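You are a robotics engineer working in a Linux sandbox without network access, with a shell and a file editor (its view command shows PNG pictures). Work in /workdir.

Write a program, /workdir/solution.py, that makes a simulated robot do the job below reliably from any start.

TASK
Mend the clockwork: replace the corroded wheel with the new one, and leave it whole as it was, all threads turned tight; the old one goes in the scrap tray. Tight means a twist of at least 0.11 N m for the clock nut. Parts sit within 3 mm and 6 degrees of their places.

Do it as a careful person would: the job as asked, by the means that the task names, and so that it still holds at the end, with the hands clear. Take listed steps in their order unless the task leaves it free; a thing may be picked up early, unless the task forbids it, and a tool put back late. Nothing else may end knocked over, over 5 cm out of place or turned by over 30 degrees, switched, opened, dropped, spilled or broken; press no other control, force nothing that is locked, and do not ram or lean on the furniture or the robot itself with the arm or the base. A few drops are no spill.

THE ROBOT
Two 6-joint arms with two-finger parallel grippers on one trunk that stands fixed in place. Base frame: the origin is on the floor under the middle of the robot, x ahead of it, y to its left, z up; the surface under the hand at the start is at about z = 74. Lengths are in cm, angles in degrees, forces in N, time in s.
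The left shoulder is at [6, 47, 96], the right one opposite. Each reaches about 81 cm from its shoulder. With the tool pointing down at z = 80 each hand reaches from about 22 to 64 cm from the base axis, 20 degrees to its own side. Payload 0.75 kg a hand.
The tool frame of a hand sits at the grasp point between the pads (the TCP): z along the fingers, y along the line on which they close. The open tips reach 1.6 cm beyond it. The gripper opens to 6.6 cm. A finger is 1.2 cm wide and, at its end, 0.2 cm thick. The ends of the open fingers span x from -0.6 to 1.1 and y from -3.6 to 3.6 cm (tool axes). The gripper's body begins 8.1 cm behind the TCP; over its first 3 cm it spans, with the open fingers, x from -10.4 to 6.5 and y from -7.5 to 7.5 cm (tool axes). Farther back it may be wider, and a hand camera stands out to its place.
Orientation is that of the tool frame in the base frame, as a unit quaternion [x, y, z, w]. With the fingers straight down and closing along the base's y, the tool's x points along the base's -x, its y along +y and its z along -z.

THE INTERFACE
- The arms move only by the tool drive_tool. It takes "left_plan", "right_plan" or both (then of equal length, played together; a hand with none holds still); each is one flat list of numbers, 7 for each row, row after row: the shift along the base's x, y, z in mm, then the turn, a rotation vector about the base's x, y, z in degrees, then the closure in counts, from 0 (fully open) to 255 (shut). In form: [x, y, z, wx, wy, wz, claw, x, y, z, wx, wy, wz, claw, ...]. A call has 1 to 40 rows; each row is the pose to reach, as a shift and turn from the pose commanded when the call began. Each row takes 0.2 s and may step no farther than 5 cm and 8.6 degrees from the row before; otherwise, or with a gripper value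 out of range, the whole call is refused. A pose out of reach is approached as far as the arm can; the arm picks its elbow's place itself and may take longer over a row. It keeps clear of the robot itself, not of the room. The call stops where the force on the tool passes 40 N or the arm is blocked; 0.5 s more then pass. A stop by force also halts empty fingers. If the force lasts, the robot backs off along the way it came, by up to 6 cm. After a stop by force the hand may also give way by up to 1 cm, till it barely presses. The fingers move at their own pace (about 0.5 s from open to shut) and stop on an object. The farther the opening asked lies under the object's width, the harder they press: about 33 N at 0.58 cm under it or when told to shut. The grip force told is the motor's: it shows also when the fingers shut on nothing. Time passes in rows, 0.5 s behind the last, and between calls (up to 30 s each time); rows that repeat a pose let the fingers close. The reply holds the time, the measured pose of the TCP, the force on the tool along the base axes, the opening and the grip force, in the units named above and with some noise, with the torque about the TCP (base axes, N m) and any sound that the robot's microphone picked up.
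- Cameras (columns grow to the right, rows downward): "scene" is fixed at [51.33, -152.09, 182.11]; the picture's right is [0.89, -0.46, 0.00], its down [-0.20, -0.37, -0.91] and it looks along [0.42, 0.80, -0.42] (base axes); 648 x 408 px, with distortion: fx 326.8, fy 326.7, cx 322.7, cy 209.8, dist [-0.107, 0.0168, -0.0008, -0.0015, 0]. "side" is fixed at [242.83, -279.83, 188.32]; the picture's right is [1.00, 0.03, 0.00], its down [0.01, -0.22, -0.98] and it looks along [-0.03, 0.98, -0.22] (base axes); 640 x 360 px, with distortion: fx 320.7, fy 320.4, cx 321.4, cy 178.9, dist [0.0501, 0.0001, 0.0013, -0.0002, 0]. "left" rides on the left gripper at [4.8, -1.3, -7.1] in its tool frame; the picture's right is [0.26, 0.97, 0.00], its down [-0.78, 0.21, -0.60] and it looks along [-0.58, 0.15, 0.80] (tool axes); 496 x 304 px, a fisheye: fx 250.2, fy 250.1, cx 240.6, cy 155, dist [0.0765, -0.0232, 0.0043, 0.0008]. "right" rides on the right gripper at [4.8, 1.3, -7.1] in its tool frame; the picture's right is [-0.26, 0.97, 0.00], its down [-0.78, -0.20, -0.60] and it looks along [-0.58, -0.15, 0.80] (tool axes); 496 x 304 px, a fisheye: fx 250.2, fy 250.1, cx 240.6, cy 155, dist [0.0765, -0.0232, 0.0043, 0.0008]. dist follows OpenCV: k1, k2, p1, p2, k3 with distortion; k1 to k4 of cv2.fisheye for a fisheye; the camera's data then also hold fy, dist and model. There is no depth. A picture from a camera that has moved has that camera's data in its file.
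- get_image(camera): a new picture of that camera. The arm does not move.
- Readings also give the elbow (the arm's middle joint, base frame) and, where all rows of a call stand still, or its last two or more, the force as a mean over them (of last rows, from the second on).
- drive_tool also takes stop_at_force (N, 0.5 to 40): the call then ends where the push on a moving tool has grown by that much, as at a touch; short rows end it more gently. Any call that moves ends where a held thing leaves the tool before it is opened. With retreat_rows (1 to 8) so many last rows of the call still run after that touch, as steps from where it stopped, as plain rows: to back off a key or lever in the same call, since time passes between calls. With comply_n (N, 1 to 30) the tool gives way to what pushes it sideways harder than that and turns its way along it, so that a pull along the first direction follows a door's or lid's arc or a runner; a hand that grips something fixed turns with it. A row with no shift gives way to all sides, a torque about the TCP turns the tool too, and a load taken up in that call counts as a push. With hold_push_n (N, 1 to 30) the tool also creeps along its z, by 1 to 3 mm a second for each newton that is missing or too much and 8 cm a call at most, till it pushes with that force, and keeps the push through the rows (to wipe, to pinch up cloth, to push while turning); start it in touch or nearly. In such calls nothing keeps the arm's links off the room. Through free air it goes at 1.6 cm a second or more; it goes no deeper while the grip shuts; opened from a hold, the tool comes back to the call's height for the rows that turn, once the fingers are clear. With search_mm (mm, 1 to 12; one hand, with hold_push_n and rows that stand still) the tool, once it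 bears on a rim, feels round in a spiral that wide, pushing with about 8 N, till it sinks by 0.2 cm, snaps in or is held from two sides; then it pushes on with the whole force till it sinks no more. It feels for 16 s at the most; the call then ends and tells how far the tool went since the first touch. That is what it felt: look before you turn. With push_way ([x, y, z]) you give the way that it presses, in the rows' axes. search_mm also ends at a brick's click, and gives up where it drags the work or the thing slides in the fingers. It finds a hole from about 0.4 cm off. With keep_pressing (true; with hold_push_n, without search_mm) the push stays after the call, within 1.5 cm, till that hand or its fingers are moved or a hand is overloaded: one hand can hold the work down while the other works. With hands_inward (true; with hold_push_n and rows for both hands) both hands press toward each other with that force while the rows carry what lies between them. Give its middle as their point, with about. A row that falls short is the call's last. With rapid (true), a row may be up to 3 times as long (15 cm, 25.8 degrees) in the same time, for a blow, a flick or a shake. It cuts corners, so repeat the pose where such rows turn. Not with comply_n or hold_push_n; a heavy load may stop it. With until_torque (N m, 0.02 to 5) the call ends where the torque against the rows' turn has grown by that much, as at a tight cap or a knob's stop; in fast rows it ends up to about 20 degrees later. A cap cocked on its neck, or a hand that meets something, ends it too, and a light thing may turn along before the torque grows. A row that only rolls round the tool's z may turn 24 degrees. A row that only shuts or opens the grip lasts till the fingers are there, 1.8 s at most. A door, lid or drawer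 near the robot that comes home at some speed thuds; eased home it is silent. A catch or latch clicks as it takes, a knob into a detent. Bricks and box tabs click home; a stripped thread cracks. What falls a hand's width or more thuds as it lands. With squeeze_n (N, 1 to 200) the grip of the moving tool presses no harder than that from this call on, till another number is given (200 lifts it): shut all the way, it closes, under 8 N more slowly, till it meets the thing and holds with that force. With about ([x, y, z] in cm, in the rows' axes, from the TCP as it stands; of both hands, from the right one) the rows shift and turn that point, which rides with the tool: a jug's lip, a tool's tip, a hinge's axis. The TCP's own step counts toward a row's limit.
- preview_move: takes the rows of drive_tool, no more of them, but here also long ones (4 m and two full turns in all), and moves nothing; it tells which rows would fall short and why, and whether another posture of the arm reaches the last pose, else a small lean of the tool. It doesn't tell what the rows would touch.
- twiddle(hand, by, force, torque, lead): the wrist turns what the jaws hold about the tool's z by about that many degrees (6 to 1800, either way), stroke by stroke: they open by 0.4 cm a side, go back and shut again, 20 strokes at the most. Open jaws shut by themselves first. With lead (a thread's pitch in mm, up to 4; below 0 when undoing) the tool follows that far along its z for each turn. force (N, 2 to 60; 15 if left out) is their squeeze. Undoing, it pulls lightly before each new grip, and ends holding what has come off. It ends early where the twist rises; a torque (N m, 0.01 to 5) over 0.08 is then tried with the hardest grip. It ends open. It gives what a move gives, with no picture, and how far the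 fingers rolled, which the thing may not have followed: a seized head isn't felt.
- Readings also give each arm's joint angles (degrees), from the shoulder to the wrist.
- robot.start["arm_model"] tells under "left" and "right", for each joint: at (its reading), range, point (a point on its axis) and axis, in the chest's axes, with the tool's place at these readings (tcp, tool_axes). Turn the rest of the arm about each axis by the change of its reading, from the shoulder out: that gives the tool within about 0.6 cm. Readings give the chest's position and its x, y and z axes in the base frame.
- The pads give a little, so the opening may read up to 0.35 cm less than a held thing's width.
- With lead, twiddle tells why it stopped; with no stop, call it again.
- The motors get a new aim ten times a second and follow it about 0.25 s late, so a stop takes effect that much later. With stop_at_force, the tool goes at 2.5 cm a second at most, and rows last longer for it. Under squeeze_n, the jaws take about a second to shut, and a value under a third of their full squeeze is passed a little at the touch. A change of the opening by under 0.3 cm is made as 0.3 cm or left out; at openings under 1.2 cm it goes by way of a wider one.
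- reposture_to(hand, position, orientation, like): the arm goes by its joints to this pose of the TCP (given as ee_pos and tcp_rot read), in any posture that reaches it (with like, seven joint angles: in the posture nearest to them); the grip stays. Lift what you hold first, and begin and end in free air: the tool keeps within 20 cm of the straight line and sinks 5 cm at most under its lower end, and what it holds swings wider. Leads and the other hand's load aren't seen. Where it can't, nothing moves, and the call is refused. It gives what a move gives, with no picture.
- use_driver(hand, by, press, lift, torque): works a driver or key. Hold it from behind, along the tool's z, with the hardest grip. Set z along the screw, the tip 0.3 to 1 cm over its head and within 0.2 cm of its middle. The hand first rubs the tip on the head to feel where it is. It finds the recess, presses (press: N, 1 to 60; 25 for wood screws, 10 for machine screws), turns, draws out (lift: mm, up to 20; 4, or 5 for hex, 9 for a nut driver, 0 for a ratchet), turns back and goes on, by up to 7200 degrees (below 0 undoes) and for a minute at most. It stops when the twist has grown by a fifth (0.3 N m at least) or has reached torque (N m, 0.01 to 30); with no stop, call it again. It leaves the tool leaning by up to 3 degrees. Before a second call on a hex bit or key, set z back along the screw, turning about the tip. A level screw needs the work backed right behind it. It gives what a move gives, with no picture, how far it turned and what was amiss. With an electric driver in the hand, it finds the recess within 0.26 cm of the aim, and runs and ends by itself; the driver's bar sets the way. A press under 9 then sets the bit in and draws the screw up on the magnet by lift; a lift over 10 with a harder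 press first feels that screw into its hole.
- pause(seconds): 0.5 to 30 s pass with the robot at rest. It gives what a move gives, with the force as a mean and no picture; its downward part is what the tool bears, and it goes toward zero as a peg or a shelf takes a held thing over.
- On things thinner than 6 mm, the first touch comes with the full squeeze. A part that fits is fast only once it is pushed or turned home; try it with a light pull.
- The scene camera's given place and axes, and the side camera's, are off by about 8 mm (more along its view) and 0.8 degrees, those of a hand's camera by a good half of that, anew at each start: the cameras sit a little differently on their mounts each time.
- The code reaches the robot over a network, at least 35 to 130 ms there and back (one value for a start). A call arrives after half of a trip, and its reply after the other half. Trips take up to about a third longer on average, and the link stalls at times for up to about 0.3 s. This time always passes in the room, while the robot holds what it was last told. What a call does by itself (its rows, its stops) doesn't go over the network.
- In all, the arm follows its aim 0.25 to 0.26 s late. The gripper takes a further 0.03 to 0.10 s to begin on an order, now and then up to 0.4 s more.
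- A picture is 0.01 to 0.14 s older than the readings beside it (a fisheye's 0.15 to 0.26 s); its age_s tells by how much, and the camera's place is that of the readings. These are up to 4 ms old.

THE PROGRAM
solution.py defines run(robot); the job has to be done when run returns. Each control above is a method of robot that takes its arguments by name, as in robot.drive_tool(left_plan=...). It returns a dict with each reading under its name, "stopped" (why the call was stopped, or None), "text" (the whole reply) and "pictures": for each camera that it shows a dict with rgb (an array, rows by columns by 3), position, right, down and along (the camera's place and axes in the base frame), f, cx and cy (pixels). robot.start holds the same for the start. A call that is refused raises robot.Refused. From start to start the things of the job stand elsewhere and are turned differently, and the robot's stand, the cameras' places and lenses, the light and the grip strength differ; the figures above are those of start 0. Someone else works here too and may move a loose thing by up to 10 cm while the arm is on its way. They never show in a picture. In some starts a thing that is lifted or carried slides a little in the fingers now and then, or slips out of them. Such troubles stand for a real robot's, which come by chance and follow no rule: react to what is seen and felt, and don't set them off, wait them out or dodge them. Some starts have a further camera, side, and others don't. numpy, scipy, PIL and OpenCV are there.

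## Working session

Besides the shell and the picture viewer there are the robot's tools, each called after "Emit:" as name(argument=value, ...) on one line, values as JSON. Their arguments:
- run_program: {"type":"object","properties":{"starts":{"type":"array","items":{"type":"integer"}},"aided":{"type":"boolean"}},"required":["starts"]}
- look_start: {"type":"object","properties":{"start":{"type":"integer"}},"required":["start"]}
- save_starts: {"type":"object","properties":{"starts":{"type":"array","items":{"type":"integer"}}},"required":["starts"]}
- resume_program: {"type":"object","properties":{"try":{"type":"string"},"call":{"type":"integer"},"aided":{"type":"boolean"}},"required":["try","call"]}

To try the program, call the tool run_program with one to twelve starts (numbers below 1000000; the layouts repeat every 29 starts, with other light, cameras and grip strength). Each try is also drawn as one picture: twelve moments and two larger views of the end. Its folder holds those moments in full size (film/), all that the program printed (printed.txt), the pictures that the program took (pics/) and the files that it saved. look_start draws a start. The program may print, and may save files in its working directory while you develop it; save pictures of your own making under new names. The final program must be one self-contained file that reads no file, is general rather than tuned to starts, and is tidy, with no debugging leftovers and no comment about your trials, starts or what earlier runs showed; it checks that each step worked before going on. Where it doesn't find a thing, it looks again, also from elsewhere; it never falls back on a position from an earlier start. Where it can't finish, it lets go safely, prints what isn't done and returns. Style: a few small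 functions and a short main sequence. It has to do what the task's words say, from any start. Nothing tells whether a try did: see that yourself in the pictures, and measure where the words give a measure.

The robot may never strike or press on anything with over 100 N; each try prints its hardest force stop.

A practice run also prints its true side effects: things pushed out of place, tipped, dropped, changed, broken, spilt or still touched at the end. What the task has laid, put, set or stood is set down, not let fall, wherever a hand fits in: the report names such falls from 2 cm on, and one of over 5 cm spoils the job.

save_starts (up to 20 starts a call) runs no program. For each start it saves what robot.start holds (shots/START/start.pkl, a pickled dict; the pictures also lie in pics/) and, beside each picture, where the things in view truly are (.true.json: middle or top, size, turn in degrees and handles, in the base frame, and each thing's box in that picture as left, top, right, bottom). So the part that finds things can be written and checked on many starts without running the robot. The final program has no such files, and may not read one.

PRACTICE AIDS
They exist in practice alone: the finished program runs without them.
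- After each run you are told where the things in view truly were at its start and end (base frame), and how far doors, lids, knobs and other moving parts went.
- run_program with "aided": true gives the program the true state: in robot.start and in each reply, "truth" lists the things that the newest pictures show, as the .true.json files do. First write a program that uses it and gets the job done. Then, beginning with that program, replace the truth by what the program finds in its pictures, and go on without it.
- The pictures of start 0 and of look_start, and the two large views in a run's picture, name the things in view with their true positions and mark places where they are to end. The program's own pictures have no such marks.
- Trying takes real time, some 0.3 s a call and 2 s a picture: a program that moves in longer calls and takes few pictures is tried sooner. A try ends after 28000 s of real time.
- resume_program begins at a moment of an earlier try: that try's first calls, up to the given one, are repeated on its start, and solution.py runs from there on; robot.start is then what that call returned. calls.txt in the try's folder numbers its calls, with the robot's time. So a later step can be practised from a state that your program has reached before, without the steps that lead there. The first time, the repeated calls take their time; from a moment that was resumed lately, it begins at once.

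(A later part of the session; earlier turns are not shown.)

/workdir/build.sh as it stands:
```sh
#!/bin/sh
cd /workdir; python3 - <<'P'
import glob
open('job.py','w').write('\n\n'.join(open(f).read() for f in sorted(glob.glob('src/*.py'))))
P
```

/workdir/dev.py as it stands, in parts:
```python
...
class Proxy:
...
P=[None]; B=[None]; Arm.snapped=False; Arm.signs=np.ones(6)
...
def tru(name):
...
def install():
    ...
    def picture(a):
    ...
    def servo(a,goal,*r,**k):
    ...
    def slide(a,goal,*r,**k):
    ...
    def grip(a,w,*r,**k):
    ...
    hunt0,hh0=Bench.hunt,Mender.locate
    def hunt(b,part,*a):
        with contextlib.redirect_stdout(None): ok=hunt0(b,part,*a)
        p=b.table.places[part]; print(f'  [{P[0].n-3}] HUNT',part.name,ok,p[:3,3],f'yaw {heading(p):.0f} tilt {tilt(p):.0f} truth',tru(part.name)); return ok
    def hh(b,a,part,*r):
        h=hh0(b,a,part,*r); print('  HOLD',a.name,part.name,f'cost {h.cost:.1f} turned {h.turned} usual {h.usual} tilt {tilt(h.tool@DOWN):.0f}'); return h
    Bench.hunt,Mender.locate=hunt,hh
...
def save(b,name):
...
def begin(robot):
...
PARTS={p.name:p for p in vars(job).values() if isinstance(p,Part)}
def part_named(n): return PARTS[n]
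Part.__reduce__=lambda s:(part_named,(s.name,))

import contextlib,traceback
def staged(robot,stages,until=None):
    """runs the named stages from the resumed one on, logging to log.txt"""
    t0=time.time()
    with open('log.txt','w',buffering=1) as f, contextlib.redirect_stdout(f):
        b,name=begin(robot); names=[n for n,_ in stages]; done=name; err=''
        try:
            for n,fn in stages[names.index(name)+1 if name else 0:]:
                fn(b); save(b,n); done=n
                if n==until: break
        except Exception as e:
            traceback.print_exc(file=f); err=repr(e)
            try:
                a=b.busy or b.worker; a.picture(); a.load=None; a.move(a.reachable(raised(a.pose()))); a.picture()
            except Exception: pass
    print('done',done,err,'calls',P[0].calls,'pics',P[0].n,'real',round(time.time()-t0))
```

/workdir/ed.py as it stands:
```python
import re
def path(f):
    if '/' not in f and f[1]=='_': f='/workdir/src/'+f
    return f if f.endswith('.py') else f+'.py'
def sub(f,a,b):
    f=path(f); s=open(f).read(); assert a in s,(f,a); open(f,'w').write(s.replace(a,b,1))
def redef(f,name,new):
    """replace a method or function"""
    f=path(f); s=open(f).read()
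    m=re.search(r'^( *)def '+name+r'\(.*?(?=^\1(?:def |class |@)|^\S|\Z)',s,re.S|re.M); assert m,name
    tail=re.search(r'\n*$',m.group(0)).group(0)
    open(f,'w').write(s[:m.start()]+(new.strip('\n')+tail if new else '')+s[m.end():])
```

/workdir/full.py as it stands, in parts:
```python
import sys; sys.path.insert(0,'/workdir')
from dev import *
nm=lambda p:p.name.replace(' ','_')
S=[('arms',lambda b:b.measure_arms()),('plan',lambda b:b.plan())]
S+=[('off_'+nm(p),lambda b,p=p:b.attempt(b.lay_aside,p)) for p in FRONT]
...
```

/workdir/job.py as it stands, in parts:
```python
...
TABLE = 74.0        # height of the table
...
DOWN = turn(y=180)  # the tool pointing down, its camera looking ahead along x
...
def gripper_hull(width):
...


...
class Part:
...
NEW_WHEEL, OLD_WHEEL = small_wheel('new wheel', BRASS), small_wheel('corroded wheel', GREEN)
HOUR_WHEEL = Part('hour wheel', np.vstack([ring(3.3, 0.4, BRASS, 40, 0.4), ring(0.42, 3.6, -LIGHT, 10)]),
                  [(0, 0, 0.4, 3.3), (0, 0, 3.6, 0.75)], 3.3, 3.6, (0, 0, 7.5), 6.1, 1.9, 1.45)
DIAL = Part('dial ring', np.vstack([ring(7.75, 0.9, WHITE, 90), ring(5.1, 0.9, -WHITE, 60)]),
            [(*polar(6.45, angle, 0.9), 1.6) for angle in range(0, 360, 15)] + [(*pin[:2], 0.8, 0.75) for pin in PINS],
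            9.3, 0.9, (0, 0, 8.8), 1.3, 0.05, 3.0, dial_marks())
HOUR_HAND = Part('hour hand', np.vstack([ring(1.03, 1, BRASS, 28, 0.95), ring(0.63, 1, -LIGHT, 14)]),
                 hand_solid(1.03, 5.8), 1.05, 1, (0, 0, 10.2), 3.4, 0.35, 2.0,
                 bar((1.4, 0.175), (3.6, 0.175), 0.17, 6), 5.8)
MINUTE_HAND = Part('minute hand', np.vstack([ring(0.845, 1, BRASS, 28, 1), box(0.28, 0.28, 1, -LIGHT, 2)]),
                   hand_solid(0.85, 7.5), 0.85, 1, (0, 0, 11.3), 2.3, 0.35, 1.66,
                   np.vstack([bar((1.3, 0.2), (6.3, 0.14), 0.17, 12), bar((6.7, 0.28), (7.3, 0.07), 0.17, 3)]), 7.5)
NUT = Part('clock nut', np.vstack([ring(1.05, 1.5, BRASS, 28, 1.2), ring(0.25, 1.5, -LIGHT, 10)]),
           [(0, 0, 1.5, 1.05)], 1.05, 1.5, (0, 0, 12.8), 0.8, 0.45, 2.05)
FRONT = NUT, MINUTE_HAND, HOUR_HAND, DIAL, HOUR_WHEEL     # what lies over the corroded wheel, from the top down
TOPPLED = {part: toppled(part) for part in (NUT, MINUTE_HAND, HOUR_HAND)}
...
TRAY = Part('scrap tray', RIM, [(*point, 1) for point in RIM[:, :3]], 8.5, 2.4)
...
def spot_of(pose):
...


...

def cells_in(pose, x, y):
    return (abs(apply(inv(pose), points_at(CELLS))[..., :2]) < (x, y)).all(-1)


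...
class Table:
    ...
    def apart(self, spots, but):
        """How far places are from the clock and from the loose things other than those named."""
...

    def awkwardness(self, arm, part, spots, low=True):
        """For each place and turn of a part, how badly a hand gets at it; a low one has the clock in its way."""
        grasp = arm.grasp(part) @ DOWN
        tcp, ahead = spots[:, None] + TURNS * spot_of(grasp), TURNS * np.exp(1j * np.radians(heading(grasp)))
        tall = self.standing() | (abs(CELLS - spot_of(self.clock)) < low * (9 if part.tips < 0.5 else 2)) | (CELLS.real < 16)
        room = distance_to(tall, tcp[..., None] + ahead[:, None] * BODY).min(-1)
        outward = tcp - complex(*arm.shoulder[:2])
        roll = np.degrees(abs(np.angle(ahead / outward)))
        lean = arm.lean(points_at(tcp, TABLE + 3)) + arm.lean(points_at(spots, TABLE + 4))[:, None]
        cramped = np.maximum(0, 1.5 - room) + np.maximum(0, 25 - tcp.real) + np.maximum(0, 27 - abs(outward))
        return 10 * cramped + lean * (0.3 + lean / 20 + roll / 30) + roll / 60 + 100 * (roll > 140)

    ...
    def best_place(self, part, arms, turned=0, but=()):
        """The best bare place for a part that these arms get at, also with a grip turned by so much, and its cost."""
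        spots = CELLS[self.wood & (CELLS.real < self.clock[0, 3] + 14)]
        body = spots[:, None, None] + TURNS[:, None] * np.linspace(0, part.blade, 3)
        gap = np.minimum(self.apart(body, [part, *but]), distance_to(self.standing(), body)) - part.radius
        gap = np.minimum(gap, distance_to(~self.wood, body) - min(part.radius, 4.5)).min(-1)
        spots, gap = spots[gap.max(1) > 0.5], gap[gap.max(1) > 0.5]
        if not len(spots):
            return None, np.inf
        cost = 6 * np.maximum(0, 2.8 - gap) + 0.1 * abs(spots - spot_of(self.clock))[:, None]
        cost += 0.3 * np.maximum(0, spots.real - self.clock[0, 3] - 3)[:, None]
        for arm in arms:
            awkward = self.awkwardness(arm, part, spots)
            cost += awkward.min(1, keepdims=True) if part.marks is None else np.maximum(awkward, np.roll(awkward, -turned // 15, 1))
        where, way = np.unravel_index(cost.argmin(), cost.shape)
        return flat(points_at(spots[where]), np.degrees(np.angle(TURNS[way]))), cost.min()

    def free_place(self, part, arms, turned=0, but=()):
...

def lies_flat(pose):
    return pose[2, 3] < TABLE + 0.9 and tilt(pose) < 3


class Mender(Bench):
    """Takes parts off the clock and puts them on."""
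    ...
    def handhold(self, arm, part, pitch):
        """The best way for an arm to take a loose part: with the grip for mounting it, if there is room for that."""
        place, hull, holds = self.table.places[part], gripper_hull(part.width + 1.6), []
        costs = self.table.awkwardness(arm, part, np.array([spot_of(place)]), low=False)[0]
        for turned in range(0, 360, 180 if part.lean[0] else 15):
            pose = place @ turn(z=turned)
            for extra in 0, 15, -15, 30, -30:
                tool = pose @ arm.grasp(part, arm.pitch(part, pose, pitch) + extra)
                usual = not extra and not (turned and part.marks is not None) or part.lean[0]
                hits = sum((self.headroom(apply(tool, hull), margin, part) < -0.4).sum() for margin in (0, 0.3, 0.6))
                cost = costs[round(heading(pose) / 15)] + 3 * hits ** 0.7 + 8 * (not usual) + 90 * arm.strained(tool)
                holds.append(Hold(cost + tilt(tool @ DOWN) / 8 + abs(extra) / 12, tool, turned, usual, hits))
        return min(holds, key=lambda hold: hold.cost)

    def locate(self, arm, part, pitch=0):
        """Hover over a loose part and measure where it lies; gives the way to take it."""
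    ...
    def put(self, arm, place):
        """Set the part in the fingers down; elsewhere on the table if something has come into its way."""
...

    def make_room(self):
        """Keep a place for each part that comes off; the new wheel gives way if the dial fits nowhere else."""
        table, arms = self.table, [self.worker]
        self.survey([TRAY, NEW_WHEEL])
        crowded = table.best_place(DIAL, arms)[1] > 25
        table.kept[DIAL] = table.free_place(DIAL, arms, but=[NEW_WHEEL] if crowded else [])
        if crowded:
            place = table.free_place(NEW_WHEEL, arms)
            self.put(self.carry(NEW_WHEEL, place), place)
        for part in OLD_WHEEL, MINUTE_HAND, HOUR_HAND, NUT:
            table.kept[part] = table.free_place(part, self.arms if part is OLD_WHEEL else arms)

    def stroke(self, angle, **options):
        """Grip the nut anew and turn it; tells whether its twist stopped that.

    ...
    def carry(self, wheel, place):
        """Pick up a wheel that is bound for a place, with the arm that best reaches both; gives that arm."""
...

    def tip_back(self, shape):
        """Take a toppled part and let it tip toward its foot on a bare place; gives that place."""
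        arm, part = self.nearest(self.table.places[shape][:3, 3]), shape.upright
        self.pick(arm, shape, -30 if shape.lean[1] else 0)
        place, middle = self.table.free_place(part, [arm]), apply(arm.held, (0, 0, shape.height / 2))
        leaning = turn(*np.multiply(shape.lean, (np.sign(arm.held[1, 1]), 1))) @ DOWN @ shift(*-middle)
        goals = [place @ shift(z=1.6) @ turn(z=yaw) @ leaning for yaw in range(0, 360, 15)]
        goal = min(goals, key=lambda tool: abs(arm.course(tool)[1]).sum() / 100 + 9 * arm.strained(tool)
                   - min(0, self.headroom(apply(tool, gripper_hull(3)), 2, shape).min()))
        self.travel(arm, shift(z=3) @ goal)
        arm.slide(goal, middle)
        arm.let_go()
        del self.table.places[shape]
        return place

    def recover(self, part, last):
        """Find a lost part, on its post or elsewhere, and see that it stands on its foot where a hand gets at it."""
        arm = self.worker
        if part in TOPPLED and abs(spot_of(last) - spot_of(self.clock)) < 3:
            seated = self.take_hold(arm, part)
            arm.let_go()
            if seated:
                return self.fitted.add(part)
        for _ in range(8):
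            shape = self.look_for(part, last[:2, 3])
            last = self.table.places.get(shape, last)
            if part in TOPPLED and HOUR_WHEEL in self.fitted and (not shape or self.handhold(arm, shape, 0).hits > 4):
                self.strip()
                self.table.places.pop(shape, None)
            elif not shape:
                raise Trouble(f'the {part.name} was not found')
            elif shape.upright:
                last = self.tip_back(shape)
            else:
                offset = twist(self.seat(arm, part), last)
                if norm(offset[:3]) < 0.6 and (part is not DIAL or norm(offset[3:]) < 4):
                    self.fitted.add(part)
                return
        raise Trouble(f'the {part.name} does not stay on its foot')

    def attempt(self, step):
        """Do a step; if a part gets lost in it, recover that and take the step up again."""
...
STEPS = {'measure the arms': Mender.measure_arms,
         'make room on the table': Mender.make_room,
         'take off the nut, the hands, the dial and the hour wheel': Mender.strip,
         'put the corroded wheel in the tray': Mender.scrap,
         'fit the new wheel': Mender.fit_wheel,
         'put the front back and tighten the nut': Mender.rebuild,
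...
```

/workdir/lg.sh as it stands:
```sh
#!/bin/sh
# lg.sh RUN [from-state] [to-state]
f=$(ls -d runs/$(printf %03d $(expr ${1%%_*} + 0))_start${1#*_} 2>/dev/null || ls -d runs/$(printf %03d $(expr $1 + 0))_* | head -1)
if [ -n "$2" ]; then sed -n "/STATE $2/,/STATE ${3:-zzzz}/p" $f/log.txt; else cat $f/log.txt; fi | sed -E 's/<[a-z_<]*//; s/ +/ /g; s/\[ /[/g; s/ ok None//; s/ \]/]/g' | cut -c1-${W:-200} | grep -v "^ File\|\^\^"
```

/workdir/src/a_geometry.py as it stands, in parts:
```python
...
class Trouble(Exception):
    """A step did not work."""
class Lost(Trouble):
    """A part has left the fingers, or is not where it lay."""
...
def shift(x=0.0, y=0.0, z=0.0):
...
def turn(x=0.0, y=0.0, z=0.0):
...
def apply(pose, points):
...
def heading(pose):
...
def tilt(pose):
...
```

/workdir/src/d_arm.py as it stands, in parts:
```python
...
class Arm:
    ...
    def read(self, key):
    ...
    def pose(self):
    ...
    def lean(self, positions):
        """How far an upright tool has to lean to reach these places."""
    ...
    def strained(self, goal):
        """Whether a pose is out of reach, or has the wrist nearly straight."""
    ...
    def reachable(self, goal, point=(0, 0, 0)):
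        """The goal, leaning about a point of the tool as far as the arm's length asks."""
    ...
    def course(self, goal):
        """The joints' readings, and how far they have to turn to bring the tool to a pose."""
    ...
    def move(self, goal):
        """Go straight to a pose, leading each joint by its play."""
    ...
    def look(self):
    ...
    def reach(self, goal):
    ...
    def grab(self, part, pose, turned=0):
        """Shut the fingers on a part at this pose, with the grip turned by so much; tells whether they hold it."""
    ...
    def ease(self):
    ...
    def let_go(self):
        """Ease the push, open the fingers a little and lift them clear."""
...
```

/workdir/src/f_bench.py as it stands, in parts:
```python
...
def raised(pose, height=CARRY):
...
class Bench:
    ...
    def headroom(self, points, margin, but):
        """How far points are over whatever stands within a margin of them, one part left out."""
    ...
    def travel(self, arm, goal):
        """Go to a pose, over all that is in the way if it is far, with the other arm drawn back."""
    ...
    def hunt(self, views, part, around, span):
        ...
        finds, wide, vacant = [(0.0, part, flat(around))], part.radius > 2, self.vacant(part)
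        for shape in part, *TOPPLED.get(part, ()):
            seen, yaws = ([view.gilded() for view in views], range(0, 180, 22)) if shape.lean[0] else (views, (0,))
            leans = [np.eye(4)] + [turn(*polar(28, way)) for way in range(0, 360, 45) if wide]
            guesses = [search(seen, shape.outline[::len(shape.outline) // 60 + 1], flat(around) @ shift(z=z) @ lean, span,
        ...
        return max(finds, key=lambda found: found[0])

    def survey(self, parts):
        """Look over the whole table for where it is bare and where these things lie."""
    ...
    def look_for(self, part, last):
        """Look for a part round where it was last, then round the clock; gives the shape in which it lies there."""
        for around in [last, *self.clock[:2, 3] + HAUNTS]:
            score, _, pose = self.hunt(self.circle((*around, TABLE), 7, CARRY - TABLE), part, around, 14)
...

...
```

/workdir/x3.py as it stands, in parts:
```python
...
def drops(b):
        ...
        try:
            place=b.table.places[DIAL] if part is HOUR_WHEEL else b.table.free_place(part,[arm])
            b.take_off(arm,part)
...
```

```bash
cd /workdir && python3 - <<'E'
from ed import *
redef('g_work','pick','''
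    def take(self, part, pitch, wanted=None):
        """Lift a loose part, with the wanted arm unless the other does far better; gives the arm and its hold."""
        arm = min(self.arms, key=lambda arm: self.handhold(arm, part, pitch).cost - 60 * (arm is wanted))
        hold, place = self.locate(arm, part, pitch), self.table.places[part]
        arm.grip(part.width + 1.6)
        arm.servo(hold.tool @ shift(z=-1), near=0.2)
        if part.height <= 1 and lies_flat(place):    # feel for the table, to hold a low part by its whole height
            arm.slide(shift(z=-1) @ hold.tool, force=4.5)
            arm.ease()
        else:
            arm.reach(hold.tool @ shift(z=0.4 * (part is DIAL)))
        if not arm.grab(part, place, hold.turned):
            raise Lost(part, place)
        arm.move(shift(z=4.5) @ hold.tool)
        return arm, hold

    def pick(self, arm, part, pitch=0):
        """Take a loose part with the grip for mounting it; one that lies badly for that is laid anew first."""
        for _ in range(6):
            taker, hold = self.take(part, pitch, arm)
            if taker is arm and hold.usual and lies_flat(self.table.places[part]):
                arm.look()
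                return
            self.put(taker, self.table.free_place(part, {taker, arm}, hold.turned))
        raise Trouble(f'the {part.name} could not be taken')
''')
sub('g_work',"usual = not extra and not (turned and part.marks is not None) or part.lean[0]","usual = not extra and (not turned or part.marks is None or bool(part.lean[0]))")
redef('g_work','make_room','''
    def make_room(self):
        """Keep a place for each part that comes off; the new wheel gives way if the dial fits nowhere else."""
        table, arms = self.table, [self.worker]
        if not table.kept:
            self.survey([TRAY, NEW_WHEEL])
        crowded = table.best_place(DIAL, arms)[1] > 25
        table.kept[DIAL] = table.free_place(DIAL, arms, but=[NEW_WHEEL] if crowded else [])
        if table.in_the_way(NEW_WHEEL):
            place = table.free_place(NEW_WHEEL, arms)
            self.put(self.carry(NEW_WHEEL, place), place)
        for part in OLD_WHEEL, MINUTE_HAND, HOUR_HAND, NUT:
            table.kept[part] = table.free_place(part, self.arms if part is OLD_WHEEL else arms)
''')
redef('g_work','strip','''
    def strip(self, but=None):
        """Take off all that lies over the small wheel and lay it on the table, the hour wheel inside the dial."""
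        arm, table = self.worker, self.table
        for part in FRONT:
            if part in self.fitted or part is not but and table.in_the_way(part):
                self.fetch(arm, part)
                self.put(arm, table.inside_dial() if part is HOUR_WHEEL else table.free_place(part, [arm]))
                self.locate(arm, part)
''')
sub('g_work',"table.inside_dial()","table.places[DIAL]")
sub('g_work','''def lies_flat(pose):
    return pose[2, 3] < TABLE + 0.9 and tilt(pose) < 3


''','')
sub('e_table','''def cells_in(''','''def lies_flat(pose):
    return pose[2, 3] < TABLE + 0.9 and tilt(pose) < 3


def cells_in(''')
sub('e_table','''    def awkwardness(''','''    def in_the_way(self, part):
        """Whether a loose part lies on something, or in the room kept for the dial."""
        if part not in self.places:
            return False
        gap = abs(spot_of(self.places[part]) - spot_of(self.kept[DIAL])) - DIAL.radius - part.radius
        return not lies_flat(self.places[part]) or DIAL not in self.places and gap < 0.5

    def awkwardness(''')
sub('e_table',"self.apart(body, [part, *but])","self.apart(body, [part, part.upright, *but])")
sub('f_bench','''        for around in [last, *self''','''        for shape in part, *TOPPLED.get(part, ()):
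            self.table.places.pop(shape, None)
        for around in [last, *self''')
redef('g_work','tip_back','''
    def tip_back(self, shape):
        """Take a toppled part and let it tip toward its foot on a bare place; gives that place."""
        arm, _ = self.take(shape, -30 if shape.lean[1] else 0)
        place, middle = self.table.free_place(shape.upright, [arm], but=[shape]), apply(arm.held, (0, 0, shape.height / 2))
        leaning = turn(*np.multiply(shape.lean, (np.sign(arm.held[1, 1]), 1))) @ DOWN @ shift(*-middle)
        goals = [place @ shift(z=1.6) @ turn(z=yaw) @ leaning for yaw in range(0, 360, 15)]
        goal = min(goals, key=lambda tool: abs(arm.course(tool)[1]).sum() / 100 + 9 * arm.strained(tool)
                   - min(0, self.headroom(apply(tool, gripper_hull(3)), 2, shape).min()))
        self.travel(arm, shift(z=3) @ goal)
        arm.slide(goal, middle)
        arm.let_go()
        return place
''')
sub('g_work','''                self.strip()
                self.table.places.pop(shape, None)
''','''                self.strip(but=part)
''')
sub('dev.py','''    def hunt(b,part,*a):
        with contextlib.redirect_stdout(None): ok=hunt0(b,part,*a)
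        p=b.table.places[part]; print(f'  [{P[0].n-3}] HUNT',part.name,ok,p[:3,3],f'yaw {heading(p):.0f} tilt {tilt(p):.0f} truth',tru(part.name)); return ok''','''    def hunt(b,views,part,*a):
        t=time.time()
        with contextlib.redirect_stdout(None): sc,sh,p=hunt0(b,views,part,*a)
        pickle.dump((P[0].n-3,part,a,b.clock,set(b.fitted),dict(b.table.places)),open('hunts.pkl','ab'))
        print(f'  [{P[0].n-3}] HUNT',label(sh),f'{sc:.2f}',p[:3,3],f'yaw {heading(p):.0f} tilt {tilt(p):.0f} ({time.time()-t:.0f}s) truth',tru(part.name)); return sc,sh,p''')
sub('dev.py','''def part_named(n): return PARTS[n]
Part.__reduce__=lambda s:(part_named,(s.name,))''','''def label(p): return p.name+(f'#{TOPPLED[p.upright].index(p)}' if p.upright else '')
def part_named(n): return TOPPLED[PARTS[n.split('#')[0]]][int(n[-1])] if '#' in n else PARTS[n]
Part.__reduce__=lambda s:(part_named,(label(s),))''')
sub('dev.py',"print('  HOLD',a.name,part.name,f'cost {h.cost:.1f}","print('  HOLD',a.name,label(part),f'hits {h.hits} cost {h.cost:.1f}")
s=open('dev.py').read()
s=s[:s.index('def staged(')]+'''def staged(robot,stages=None,until=None,first=None):
    """runs the stages from the resumed one on, logging to log.txt"""
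    t0=time.time(); stages=stages or [(f.__name__,f) for f in STEPS.values()]+[('withdraw',Mender.withdraw)]
    fetch0,recover0=Mender.fetch,Mender.recover
    def fetch(b,a,part,*r):
        if not a.load and 'recover' not in [f.name for f in traceback.extract_stack()]: b.fell=None; save(b,stages[b.stage][0]+'_'+part.name.replace(' ','_'))
        return fetch0(b,a,part,*r)
    def recover(b,part,last):
        b.fell=(part,last); b.losses=getattr(b,'losses',0)+1; save(b,f'lost{b.losses}_'+part.name.replace(' ','_')); b.fell=None; LOST.append(part.name)
        return recover0(b,part,last)
    Mender.fetch,Mender.recover=fetch,recover; LOST=[]
    with open('log.txt','w',buffering=1) as f, contextlib.redirect_stdout(f):
        b,name=begin(robot); done=name; err=''; b.stage=getattr(b,'stage',0)
        try:
            if first: first(b)
            while b.stage<len(stages):
                n,fn=stages[b.stage]
                def step(b):
                    fell,b.fell=getattr(b,'fell',None),None
                    if fell: raise Lost(*fell)
                    fn(b)
                b.attempt(step); b.stage+=1; save(b,n); done=n
                if n==until: break
        except Exception as e:
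            traceback.print_exc(file=f); err=repr(e)
            try:
                a=b.busy or b.worker; a.picture(); a.load=None; a.move(a.reachable(raised(a.pose()))); a.picture()
            except Exception: pass
    print('done',done,err,'lost',LOST,'calls',P[0].calls,'pics',P[0].n,'real',round(time.time()-t0))
'''
open('dev.py','w').write(s)
open('full.py','w').write('''import sys; sys.path.insert(0,'/workdir')
from dev import *
def run(robot): staged(robot)
''')
E
./build.sh; cp full.py solution.py; python3 -c "import solution"; cat t18.py; cat dv.py
```

```text
from dd import *
def cases():
    for d in drops():
        if PARTS[d['part']].radius>2: continue
        b=pickle.load(open(d['run']+'/state_plan.pkl','rb'))[2]; b.clock=d['clock']; b.fitted=d['fitted']; b.table.places={p:T for p,T in d['places'].items() if p not in b.fitted}
        S=snaps(d); yield d['id'],b,PARTS[d['part']],[S[1],S[2],S[3]],d['fell'][:3,3],d['truth']
    for run,n,name in ('052_start62',25,'clock nut'),('052_start63',25,'clock nut'),('052_start64',29,'hour hand'),('052_start66',27,'minute hand'),('052_start67',25,'clock nut'),('053_start75',28,'clock nut'):
        b=pickle.load(open(f'runs/{run}/state_plan.pkl','rb'))[2]; part=PARTS[name]; b.fitted-=set(FRONT[:FRONT.index(part)+1]); b.table.places={}
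        S=[load(f'runs/{run}/snap_{k:03d}.pkl') for k in range(n,n+3)]; t=[s['truth'][name] for s in S if name in s['truth']][0]
        yield run,b,part,S,(S[0]['tool']+S[2]['tool'])[:3,3]/2,t
def kind(s): return 'up  ' if not s.upright else 'head' if s.lean[1] else 'side'
def finds(b,views,part,around,span):
    out=[]
    for shape in part,*TOPPLED[part]:
        yaws=range(0,180,22) if shape.lean[0] else (0,)
        G=[search(views,shape.outline,flat(around)@shift(z=z),span,0.3,yaws,b.vacant(part)) for z in (0,1.5,3,5,6.6,7.8,9.7,11.5)]
        for g,s0 in sorted(G,key=lambda f:-f[1])[:4]:
            p,sh=settle(views,shape,g,g,(1,1,1,10,10,10),range(360),(4,3,2,2),0.35)
            o=shape.outline if shape.marks is None else np.vstack([shape.outline,shape.marks])
            m=search(views,o,p,0,0.15,allowed=b.vacant(part))[1]; out.append((sh*m,shape,p,s0,sh,m))
    return sorted(out,key=lambda r:-r[0])
if __name__=='__main__':
  for id,b,part,S,around,t in cases():
    if len(sys.argv)>1 and sys.argv[1]=='bad' and t['tilt']<20: continue
    if len(sys.argv)>1 and sys.argv[1]=='good' and t['tilt']>=20: continue
    t0=time.time(); R=finds(b,[view_of(s) for s in S],part,around,14)
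    print(id,part.name,t['centre'],'tilt',t['tilt'],'%.0fs'%(time.time()-t0)); seen=set()
    for sc,shape,p,s0,sh,m in R:
        if shape not in seen and sc>0.1: seen.add(shape); print('    ',kind(shape),'%.2f'%sc,p[:3,3].round(1),'yaw %.0f tilt %.0f'%(heading(p),tilt(p)),'(%.2f %.2f %.2f)'%(s0,sh,m))
"""dv.py RUN cols scale n...  draws the fits of those pictures (n or n:k for k-th fit)"""
import sys,pickle,glob
from dev import *
from mont import mont
def fits(run):
    out=[]
    try:
        with open(f'{run}/fits.pkl','rb') as f:
            while True: out.append(pickle.load(f))
    except (EOFError,FileNotFoundError): pass
    return out
def draw(v,outline,T,im,sc,col=(0,0,255),hid=None):
    _,px,_=v.trace(outline,T)
    ok=v.shows(px) if hid is None else ~hid[np.clip(px[:,1].round().astype(int),0,303),np.clip(px[:,0].round().astype(int),0,495)]
    for p,o in zip(px,ok):
        if o: cv2.circle(im,tuple(int(x) for x in ((p+.5)*sc-.5)*16),int(10+3*sc),col,-1,cv2.LINE_AA,4)
def runof(r): return r if '/' in r else (glob.glob(f'/workdir/runs/{int(r.split("_")[0]):03d}_start{r.split("_")[1]}') if '_' in r else glob.glob(f'/workdir/runs/{int(r):03d}_*'))[0]
if __name__=='__main__':
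    run=runof(sys.argv[1]); cols=int(sys.argv[2]); sc=float(sys.argv[3]); F=fits(run); ims=[]; labs=[]; crop='c' in sys.argv; plain='p' in sys.argv
    for a in sys.argv[4:]:
        if a in 'cp': continue
        for n in (range(int(a.split('-')[0]),int(a.split('-')[1])+1) if '-' in a else [int(a)]):
            d=load(f'{run}/snap_{n:03d}.pkl'); v=view_of(d); im=cv2.resize(d['pic']['rgb'][...,::-1],None,fx=sc,fy=sc,interpolation=cv2.INTER_CUBIC)
            last={}
            for f in F:
                if f[1]==n and 'mount' not in f[0]: last[f[0]]=f
            if not plain:
              for f,col in zip(last.values(),((0,0,255),(255,0,255),(0,255,0),(255,255,0))): draw(v,f[2],f[4],im,sc,col,np.unpackbits(f[5]).reshape(304,496)>0)
            if crop: im=im[:int(220*sc),int(130*sc):int(350*sc)]
            ims.append(im); labs.append(f"{n} {d['tag'].split('<',1)[-1]}")
    mont(ims,'/workdir/v/m1.png',cols,1,labs)
```

Emit:
run_program(starts=[80,77,75,78], aided=true)

```text
start 80: the program ran to its end; ended at 1394 s after 1104 calls; force stops 0; side effects: none; picture: runs/054_start80/film.png
truly, at the start (base frame, cm): clock movement middle [48.0, 6.4, 80.8], turned -76.0 degrees; hour wheel middle [48.0, 6.4, 83.3], turned -76.0 degrees; new wheel middle [46.8, 33.2, 74.9], turned 125.0 degrees; dial ring middle [48.7, 6.6, 83.2], turned -76.0 degrees; hour hand middle [50.3, 7.0, 84.7], turned -76.0 degrees; clock nut middle [48.0, 6.4, 87.1], turned -76.0 degrees; corroded wheel middle [44.5, 8.6, 81.7], turned -76.0 degrees; scrap tray top [59.6, -16.9, 74.4], turned 174.0 degrees
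truly, at the end (base frame, cm): clock movement middle [48.0, 6.4, 80.8], turned -76.0 degrees; hour wheel middle [48.0, 6.4, 83.3], turned -75.0 degrees; new wheel middle [44.5, 8.6, 81.7], turned 109.0 degrees; dial ring middle [48.7, 6.6, 83.2], turned -76.0 degrees; minute hand middle [51.3, 7.1, 85.8], turned -78.0 degrees; hour hand middle [50.3, 7.0, 84.7], turned -76.0 degrees; clock nut middle [48.0, 6.4, 87.1], turned 115.0 degrees; corroded wheel middle [59.6, -16.8, 75.3], turned -104.0 degrees; scrap tray top [59.6, -16.9, 74.4], turned 174.0 degrees
done withdraw  lost [] calls 1104 pics 104 real 1721

start 77: the program ran to its end; ended at 1247 s after 1048 calls; force stops 0; side effects: none; picture: runs/054_start77/film.png
truly, at the start (base frame, cm): clock movement middle [40.5, -9.2, 80.8], turned -86.0 degrees; hour wheel middle [40.5, -9.2, 83.3], turned -86.0 degrees; new wheel middle [40.4, 31.4, 74.9], turned 178.0 degrees; dial ring middle [41.2, -9.1, 83.2], turned -86.0 degrees; minute hand middle [43.8, -8.9, 85.8], turned -86.0 degrees; hour hand middle [42.8, -9.0, 84.7], turned -86.0 degrees; clock nut middle [40.5, -9.2, 87.1], turned -86.0 degrees; corroded wheel middle [37.4, -6.4, 81.7], turned -86.0 degrees; scrap tray top [47.0, -46.0, 74.4], turned -90.0 degrees
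truly, at the end (base frame, cm): clock movement middle [40.5, -9.2, 80.8], turned -86.0 degrees; hour wheel middle [40.6, -9.1, 83.3], turned -80.0 degrees; new wheel middle [37.4, -6.4, 81.7], turned 171.0 degrees; dial ring middle [41.2, -9.1, 83.2], turned -86.0 degrees; minute hand middle [43.8, -9.0, 85.8], turned -88.0 degrees; hour hand middle [42.9, -9.1, 84.7], turned -88.0 degrees; clock nut middle [40.5, -9.2, 87.1], turned -88.0 degrees; corroded wheel middle [47.0, -46.6, 75.3], turned -135.0 degrees; scrap tray top [47.0, -46.0, 74.4], turned -90.0 degrees; scrap tray middle [47.0, -46.0, 75.2], turned -90.0 degrees; leaflet middle [64.3, -48.9, 87.3], turned -89.0 degrees
done withdraw  lost ['minute hand'] calls 1048 pics 90 real 1621

start 75: the program ran to its end; ended at 1150 s after 947 calls; force stops 0; side effects: none; picture: runs/054_start75/film.png
truly, at the start (base frame, cm): clock movement middle [46.5, 9.7, 80.8], turned -116.0 degrees; hour wheel middle [46.5, 9.7, 83.3], turned -116.0 degrees; new wheel middle [35.8, 32.6, 74.9], turned 149.0 degrees; dial ring middle [47.1, 9.4, 83.2], turned -116.0 degrees; minute hand middle [49.5, 8.2, 85.8], turned -116.0 degrees; hour hand middle [48.6, 8.6, 84.7], turned -116.0 degrees; clock nut middle [46.5, 9.7, 87.1], turned -116.0 degrees; corroded wheel middle [45.1, 13.6, 81.7], turned -116.0 degrees; scrap tray top [52.0, -36.0, 74.4], turned -90.0 degrees
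truly, at the end (base frame, cm): clock movement middle [46.5, 9.6, 80.8], turned -116.0 degrees; hour wheel middle [46.5, 9.6, 83.3], turned -118.0 degrees; new wheel middle [45.1, 13.6, 81.7], turned 108.0 degrees; dial ring middle [47.1, 9.4, 83.2], turned -116.0 degrees; minute hand middle [49.4, 8.1, 85.8], turned -118.0 degrees; hour hand middle [48.6, 8.6, 84.7], turned -116.0 degrees; clock nut middle [46.5, 9.7, 87.1], turned -100.0 degrees; corroded wheel middle [52.5, -36.8, 75.3], turned -161.0 degrees; scrap tray top [52.0, -36.0, 74.4], turned -90.0 degrees; scrap tray middle [52.0, -36.0, 75.2], turned -90.0 degrees
done withdraw  lost [] calls 947 pics 78 real 1445

start 78: the program ran to its end; ended at 1114 s after 929 calls; force stops 0; side effects: none; picture: runs/054_start78/film.png
truly, at the start (base frame, cm): clock movement middle [44.7, -12.4, 80.8], turned -36.0 degrees; hour wheel middle [44.7, -12.4, 83.3], turned -36.0 degrees; new wheel middle [44.1, 19.8, 74.9], turned 92.0 degrees; dial ring middle [45.1, -11.9, 83.2], turned -36.0 degrees; minute hand middle [46.7, -9.8, 85.8], turned -36.0 degrees; hour hand middle [46.1, -10.6, 84.7], turned -36.0 degrees; clock nut middle [44.7, -12.4, 87.1], turned -36.0 degrees; corroded wheel middle [40.5, -13.1, 81.7], turned -36.0 degrees; scrap tray top [52.0, -46.0, 74.4], turned -90.0 degrees; scrap tray middle [52.0, -46.0, 75.2], turned -90.0 degrees
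truly, at the end (base frame, cm): clock movement middle [44.7, -12.4, 80.8], turned -36.0 degrees; hour wheel middle [44.7, -12.4, 83.3], turned -44.0 degrees; new wheel middle [40.6, -13.0, 81.7], turned 8.0 degrees; dial ring middle [45.1, -11.9, 83.2], turned -36.0 degrees; minute hand middle [46.7, -9.9, 85.8], turned -38.0 degrees; hour hand middle [46.1, -10.6, 84.7], turned -38.0 degrees; clock nut middle [44.7, -12.4, 87.1], turned -44.0 degrees; corroded wheel middle [51.9, -46.3, 75.3], turned -45.0 degrees; scrap tray top [52.0, -46.0, 74.4], turned -90.0 degrees; scrap tray middle [52.0, -46.0, 75.2], turned -90.0 degrees
done withdraw  lost [] calls 929 pics 79 real 1420
```

```bash
cd /workdir && cp -r src old/src_054 && grep STATE runs/054_start78/log.txt; cat > x5.py <<'E'
import sys; sys.path.insert(0,'/workdir')
from dev import *
# practice: topple the small parts on the table, then recover them
def topple(b,part):
    head=TOPPLED[part][0]; b.table.places[head]=b.table.places.pop(part)
    return b.tip_back(head)
def lose(b,part,last):
    f=[Lost(part,last)]
    def step(b):
        if f: raise f.pop()
    b.attempt(step)
def first(b):
    for part in NUT,MINUTE_HAND,HOUR_HAND:
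        print('##### topple',part.name)
        try: lose(b,part,topple(b,part))
        except Trouble as e: print('#### FAILED',e); b.busy.let_go()
    b.stage=99
def run(robot): staged(robot,first=first)
E
cp x5.py solution.py; head -3 runs/054_start78/calls.txt
```

```text
=== STATE measure_arms t=89.1 calls 65
=== STATE make_room t=115.8 calls 85
=== STATE strip_clock_nut t=115.8 calls 85
=== STATE strip_minute_hand t=250.2 calls 161
=== STATE strip_hour_hand t=302.1 calls 212
=== STATE strip_dial_ring t=358.9 calls 269
=== STATE strip_hour_wheel t=411.3 calls 315
=== STATE strip t=474.3 calls 381
=== STATE scrap t=540.4 calls 444
=== STATE fit_wheel_new_wheel t=574.0 calls 472
=== STATE fit_wheel t=638.8 calls 534
=== STATE rebuild_hour_wheel t=638.8 calls 534
=== STATE rebuild_dial_ring t=698.0 calls 597
=== STATE rebuild_hour_hand t=754.6 calls 651
=== STATE rebuild_minute_hand t=868.3 calls 748
=== STATE rebuild_clock_nut t=928.2 calls 810
=== STATE rebuild t=1082.2 calls 902
=== STATE set_minute_hand t=1106.8 calls 924
=== STATE withdraw t=1114.1 calls 929
1 3.0 s drive_tool
2 4.2 s drive_tool
3 5.8 s drive_tool
```

Emit:
resume_program(try="054_start78", call=269, aided=true)

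```text
start 78: the program ran to its end; ended at 1354 s after 544 calls; force stops 0; side effects: none; picture: runs/055_start78/film.png
truly, at the start (base frame, cm): clock movement middle [44.7, -12.4, 80.8], turned -36.0 degrees; hour wheel middle [44.7, -12.4, 83.3], turned -36.0 degrees; new wheel middle [44.1, 19.8, 74.9], turned 92.0 degrees; dial ring middle [45.1, -11.9, 83.2], turned -36.0 degrees; minute hand middle [46.7, -9.8, 85.8], turned -36.0 degrees; hour hand middle [46.1, -10.6, 84.7], turned -36.0 degrees; clock nut middle [44.7, -12.4, 87.1], turned -36.0 degrees; corroded wheel middle [40.5, -13.1, 81.7], turned -36.0 degrees; scrap tray top [52.0, -46.0, 74.4], turned -90.0 degrees; scrap tray middle [52.0, -46.0, 75.2], turned -90.0 degrees
truly, at the end (base frame, cm): clock movement middle [44.7, -12.4, 80.8], turned -36.0 degrees; hour wheel middle [44.7, -12.4, 83.3], turned -36.0 degrees; new wheel middle [44.1, 19.8, 74.9], turned 92.0 degrees; dial ring middle [45.1, -11.9, 83.2], turned -36.0 degrees; minute hand middle [46.4, -36.3, 74.5], turned 179.0 degrees; hour hand middle [49.4, -29.9, 74.5], turned 94.0 degrees; clock nut middle [45.2, -52.4, 74.7], turned -93.0 degrees; corroded wheel middle [40.5, -13.1, 81.7], turned -36.0 degrees; scrap tray top [52.2, -46.0, 74.4], turned -90.0 degrees; scrap tray middle [52.2, -46.0, 75.2], turned -90.0 degrees; leaflet middle [74.1, -43.3, 87.3], turned -88.0 degrees; orange valve middle [91.5, -41.7, 80.8], turned 125.0 degrees; silver valve middle [91.5, -50.3, 80.2], turned 115.0 degrees
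done strip_dial_ring  lost ['minute hand', 'hour hand'] calls 544 pics 57 real 1105
```

```bash
cd /workdir && W=190 ./lg.sh 55_78 | grep -v "servo\|\] fit\|\] search" | cut -c1-170
```

```text
resumed /workdir/runs/054_start78/state_strip_dial_ring.pkl
##### topple clock nut
 truth clock movement [44.7, -12.4, 80.8] yaw 54 tilt 0 z [74.0, 87.6]
 truth hour wheel [44.7, -12.4, 83.3] yaw 54 tilt 0 z [81.5, 85.1]
 truth new wheel [44.1, 19.8, 74.9] yaw 182 tilt 0 z [74.0, 75.7]
 truth dial ring [45.1, -11.9, 83.2] yaw 54 tilt 0 z [82.8, 83.7]
 truth minute hand [49.8, -32.2, 74.5] yaw 18 tilt 0 z [74.0, 75.0]
 truth hour hand [35.6, -48.3, 74.5] yaw -6 tilt 0 z [74.0, 75.0]
 truth clock nut [41.5, -53.1, 74.7] yaw 21 tilt 0 z [74.0, 75.5]
 truth corroded wheel [40.5, -13.1, 81.7] yaw 54 tilt 0 z [80.8, 82.5]
 truth scrap tray [52.0, -46.0, 75.2] yaw 0 tilt 0 z [74.0, 76.4]
 HOLD right clock nut#0 hits 0 cost 3.8 turned 0 usual True tilt 30
 slide reach 5 calls left -0.11 err [0.1 -0.07 0.11 -0.16 0.07 0.13] z/F 0.00/-1 -0.15/-1 -0.30/1 -0.57/1 -0.75/0
 grip grab 2.02 33.1 N at [41.89 -53.29 75.5] F [-0.5, 0.0, 1.3]
 >> drive_tool stopped in row 4 (right hand): the held thing left the tool; the commanded pose is now the measured one
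#### FAILED the clock nut is lost
##### topple minute hand
 truth clock nut [45.2, -52.4, 74.7] yaw -3 tilt 180 z [74.0, 75.5]
 truth scrap tray [52.1, -46.0, 75.2] yaw 1 tilt 0 z [74.0, 76.4]
 HOLD right minute hand#0 hits 0 cost 3.8 turned 0 usual True tilt 30
 slide take 13 calls left 0.70 err [-0.13 -0.07 -0.7 -0.57 1.5 -0.11] z/F 0.00/-3 -0.39/-2 -0.64/-0 -0.25/2 -0.73/-3 -0.79/-2 -0.99/-2 -0.38/1 -0.70/-3 -1.01/-1 -1.01/3 -
 grip grab 1.65 33.3 N at [47.14 -32.64 75.27] F [4.0, 2.0, 3.0]
 slide tip_back 14 calls left -0.09 err [-0.01 0.03 0.09 -0.64 -0.15 0.08] z/F 0.00/2 -0.30/2 -0.68/0 -0.80/1 -0.84/1 -0.99/1 -1.30/1 -1.53/1 -1.71/1 -2.07/1 -2.28/2 -2.4
=== STATE lost1_minute_hand t=433.3 calls 64
 truth minute hand [49.1, -28.0, 74.6] yaw -24 tilt 90 z [73.3, 75.9]
 [2] HUNT minute hand#1 0.42 [46.96 -30.75 74.08] yaw 63 tilt 8 (27s) truth [49.1, -28.0, 74.6] yaw -24 tilt 90 z [73.3, 75.9]
 [5] HUNT minute hand#1 0.54 [47.15 -30.88 74.29] yaw 66 tilt 1 (6s) truth [49.1, -28.0, 74.6] yaw -24 tilt 90 z [73.3, 75.9]
 HOLD right minute hand#1 hits 0 cost 0.6 turned 0 usual True tilt 0
 slide reach 6 calls left -0.08 err [0.03 0.13 0.08 0.41 -0.53 -0.09] z/F 0.00/1 -0.20/1 -0.41/1 -0.63/2 -0.82/1 -0.98/1
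 grip grab 0.93 33.4 N at [47.29 -30.66 76.12] F [-3.5, -1.5, 1.1]
 slide tip_back 31 calls left -0.10 err [0.04 -0.03 0.1 -0.55 -1.02 0.01] z/F 0.00/1 -0.05/1 -0.51/-2 -0.07/1 -0.35/-2 -0.37/-1 -0.58/1 -0.94/-1 -0.65/2 -1.15/-2 -0.65/0 
 >> drive_tool right hand out of reach, approached as far as the arm can: row 5 (row 5: joint 5 at its end (1 is at the shoulder); short by 1.8 cm and 0.0 degrees)
 truth minute hand [46.4, -36.3, 74.5] yaw 269 tilt 0 z [74.0, 75.0]
 truth scrap tray [52.2, -46.0, 75.2] yaw 0 tilt 0 z [74.0, 76.4]
 [9] HUNT minute hand 0.57 [45.93 -32.82 73.94] yaw -90 tilt 2 (25s) truth [46.4, -36.3, 74.5] yaw 269 tilt 0 z [74.0, 75.0]
 [12] HUNT minute hand 0.85 [45.82 -32.85 74.16] yaw -90 tilt 1 (6s) truth [46.4, -36.3, 74.5] yaw 269 tilt 0 z [74.0, 75.0]
##### topple hour hand
 HOLD right hour hand#0 hits 0 cost 3.8 turned 0 usual True tilt 30
 slide take 5 calls left 0.77 err [-0.05 -0.01 -0.77 0.32 -0.66 0.02] z/F 0.00/-2 -0.19/0 -0.37/2 -0.65/2 -0.72/5
 grip grab 1.98 33.3 N at [34.13 -48.04 75.4] F [-3.2, 0.3, 0.4]
 slide tip_back 15 calls left -0.02 err [0.01 0.02 0.02 -0.01 -0.07 -0.] z/F 0.00/-2 -0.09/1 -0.20/-0 -0.46/1 -0.68/1 -0.99/2 -1.20/2 -1.39/2 -1.61/0 -1.88/0 -1.70/2 -1.9
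=== STATE lost2_hour_hand t=699.6 calls 211
 truth hour hand [56.0, -28.0, 74.8] yaw -63 tilt 90 z [73.4, 76.2]
 [16] HUNT hour hand#1 0.71 [53.44 -28.79 73.85] yaw 26 tilt 2 (25s) truth [56.0, -28.0, 74.8] yaw -63 tilt 90 z [73.4, 76.2]
 [19] HUNT hour hand#1 0.76 [53.34 -28.89 74.09] yaw 27 tilt 2 (6s) truth [56.0, -28.0, 74.8] yaw -63 tilt 90 z [73.4, 76.2]
 HOLD right hour hand#1 hits 0 cost 26.9 turned 0 usual True tilt 0
 slide reach 7 calls left -0.07 err [0.05 -0.02 0.07 0.18 -0.45 0.57] z/F 0.00/1 -0.47/1 -0.59/1 -0.80/-1 -0.83/-1 -0.87/1 -1.02/0
 grip grab 0.93 33.0 N at [53.57 -28.69 76.09] F [1.2, 0.5, -0.4]
 slide tip_back 15 calls left -0.15 err [0.08 0.03 0.15 -0.39 0.1 0.32] z/F 0.00/2 -0.15/1 -0.34/2 -0.71/2 -0.82/1 -1.15/2 -1.28/1 -1.57/-1 -1.56/1 -1.79/2 -2.06/1 -2.19/
 truth hour hand [49.4, -29.9, 74.8] yaw 103 tilt 90 z [73.4, 76.2]
 [23] HUNT hour hand#1 0.75 [51.17 -29.17 73.91] yaw -167 tilt 2 (24s) truth [49.4, -29.9, 74.8] yaw 103 tilt 90 z [73.4, 76.2]
 [26] HUNT hour hand#1 0.73 [51.03 -29.16 74.13] yaw -166 tilt 2 (6s) truth [49.4, -29.9, 74.8] yaw 103 tilt 90 z [73.4, 76.2]
 HOLD right hour hand#1 hits 0 cost 8.6 turned 180 usual True tilt 0
 slide reach 5 calls left 0.01 err [-0.14 -0.01 -0.01 -0.52 0.53 0.04] z/F 0.00/-0 -0.39/1 -0.61/0 -0.80/0 -1.00/0
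 grip grab 0.94 32.5 N at [51.44 -29.14 76.11] F [2.1, 1.0, 0.3]
 slide tip_back 13 calls left 0.04 err [0.05 -0.03 -0.04 0.01 -1.47 -0.36] z/F 0.00/1 -0.23/2 -0.54/2 -0.85/1 -1.10/0 -1.39/1 -1.43/1 -1.66/0 -1.74/0 -1.98/0 -2.08/1 -2.2
 truth hour hand [49.0, -29.8, 74.8] yaw 105 tilt 90 z [73.4, 76.2]
 [30] HUNT hour hand#1 0.78 [50.75 -28.94 73.97] yaw -164 tilt 3 (24s) truth [49.0, -29.8, 74.8] yaw 105 tilt 90 z [73.4, 76.2]
 [33] HUNT hour hand#1 0.79 [50.64 -29. 74.13] yaw -165 tilt 1 (5s) truth [49.0, -29.8, 74.8] yaw 105 tilt 90 z [73.4, 76.2]
 HOLD right hour hand#1 hits 0 cost 10.1 turned 180 usual True tilt 0
 slide reach 6 calls left -0.08 err [0.1 0.04 0.08 -0.67 0.36 -0.11] z/F 0.00/-1 -0.37/-2 -0.53/1 -0.56/1 -0.90/1 -1.14/2
 grip grab 0.91 33.3 N at [50.78 -29.01 76.06] F [-1.5, -0.4, 3.4]
 slide tip_back 11 calls left -0.02 err [-0.01 0.01 0.02 0.24 -1.98 0.28] z/F 0.00/1 -0.32/1 -0.61/2 -0.68/0 -1.38/-2 -1.35/2 -1.65/1 -1.78/2 -2.00/1 -2.23/1 -2.53/1
 truth hour hand [49.0, -29.7, 74.8] yaw 101 tilt 90 z [73.4, 76.2]
 [37] HUNT hour hand#1 0.74 [50.79 -29.04 73.95] yaw -167 tilt 2 (25s) truth [49.0, -29.7, 74.8] yaw 101 tilt 90 z [73.4, 76.2]
 [40] HUNT hour hand#1 0.73 [50.67 -29.05 74.15] yaw -168 tilt 2 (5s) truth [49.0, -29.7, 74.8] yaw 101 tilt 90 z [73.4, 76.2]
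 HOLD right hour hand#1 hits 0 cost 9.7 turned 180 usual True tilt 0
 slide reach 4 calls left -0.19 err [0.1 0.03 0.19 0.43 -0.48 0.36] z/F 0.00/0 -0.11/2 -0.48/0 -0.84/-1
 grip grab 0.91 33.3 N at [50.9 -29.13 76.] F [2.2, -0.3, 0.7]
 slide tip_back 14 calls left 0.06 err [0.06 -0.01 -0.06 -0.48 0.02 0.15] z/F 0.00/2 -0.15/1 -0.43/1 -0.66/2 -0.94/2 -1.13/3 -1.40/0 -1.54/1 -1.76/2 -1.98/3 -2.25/2 -2.59
 truth hour hand [49.3, -29.4, 74.8] yaw 93 tilt 90 z [73.4, 76.2]
 [44] HUNT hour hand#1 0.80 [51.11 -29.03 73.96] yaw -176 tilt 3 (24s) truth [49.3, -29.4, 74.8] yaw 93 tilt 90 z [73.4, 76.2]
 [47] HUNT hour hand#1 0.66 [50.96 -29.14 74.13] yaw -177 tilt 2 (5s) truth [49.3, -29.4, 74.8] yaw 93 tilt 90 z [73.4, 76.2]
 HOLD right hour hand#1 hits 0 cost 0.4 turned 180 usual True tilt 0
 slide reach 5 calls left 0.01 err [0.05 0.04 -0.01 -0.1 -0.08 0.06] z/F 0.00/2 -0.07/2 -0.38/1 -0.61/1 -0.98/2
 grip grab 0.94 33.3 N at [51.26 -29.11 76.19] F [-2.9, -1.4, 1.1]
 slide tip_back 13 calls left 0.03 err [0.03 -0.01 -0.03 -0.39 0.79 0.11] z/F 0.00/1 -0.13/2 -0.38/1 -0.65/2 -0.94/1 -1.38/2 -1.62/2 -1.93/1 -2.10/2 -2.24/2 -2.57/2 -2.83
 truth hour hand [49.4, -29.9, 74.5] yaw 184 tilt 0 z [74.0, 75.0]
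 [51] HUNT hour hand 0.74 [51.27 -29.54 74.12] yaw -176 tilt 6 (24s) truth [49.4, -29.9, 74.5] yaw 184 tilt 0 z [74.0, 75.0]
 [54] HUNT hour hand 0.88 [51.13 -29.58 74.17] yaw -176 tilt 2 (6s) truth [49.4, -29.9, 74.5] yaw 184 tilt 0 z [74.0, 75.0]
```

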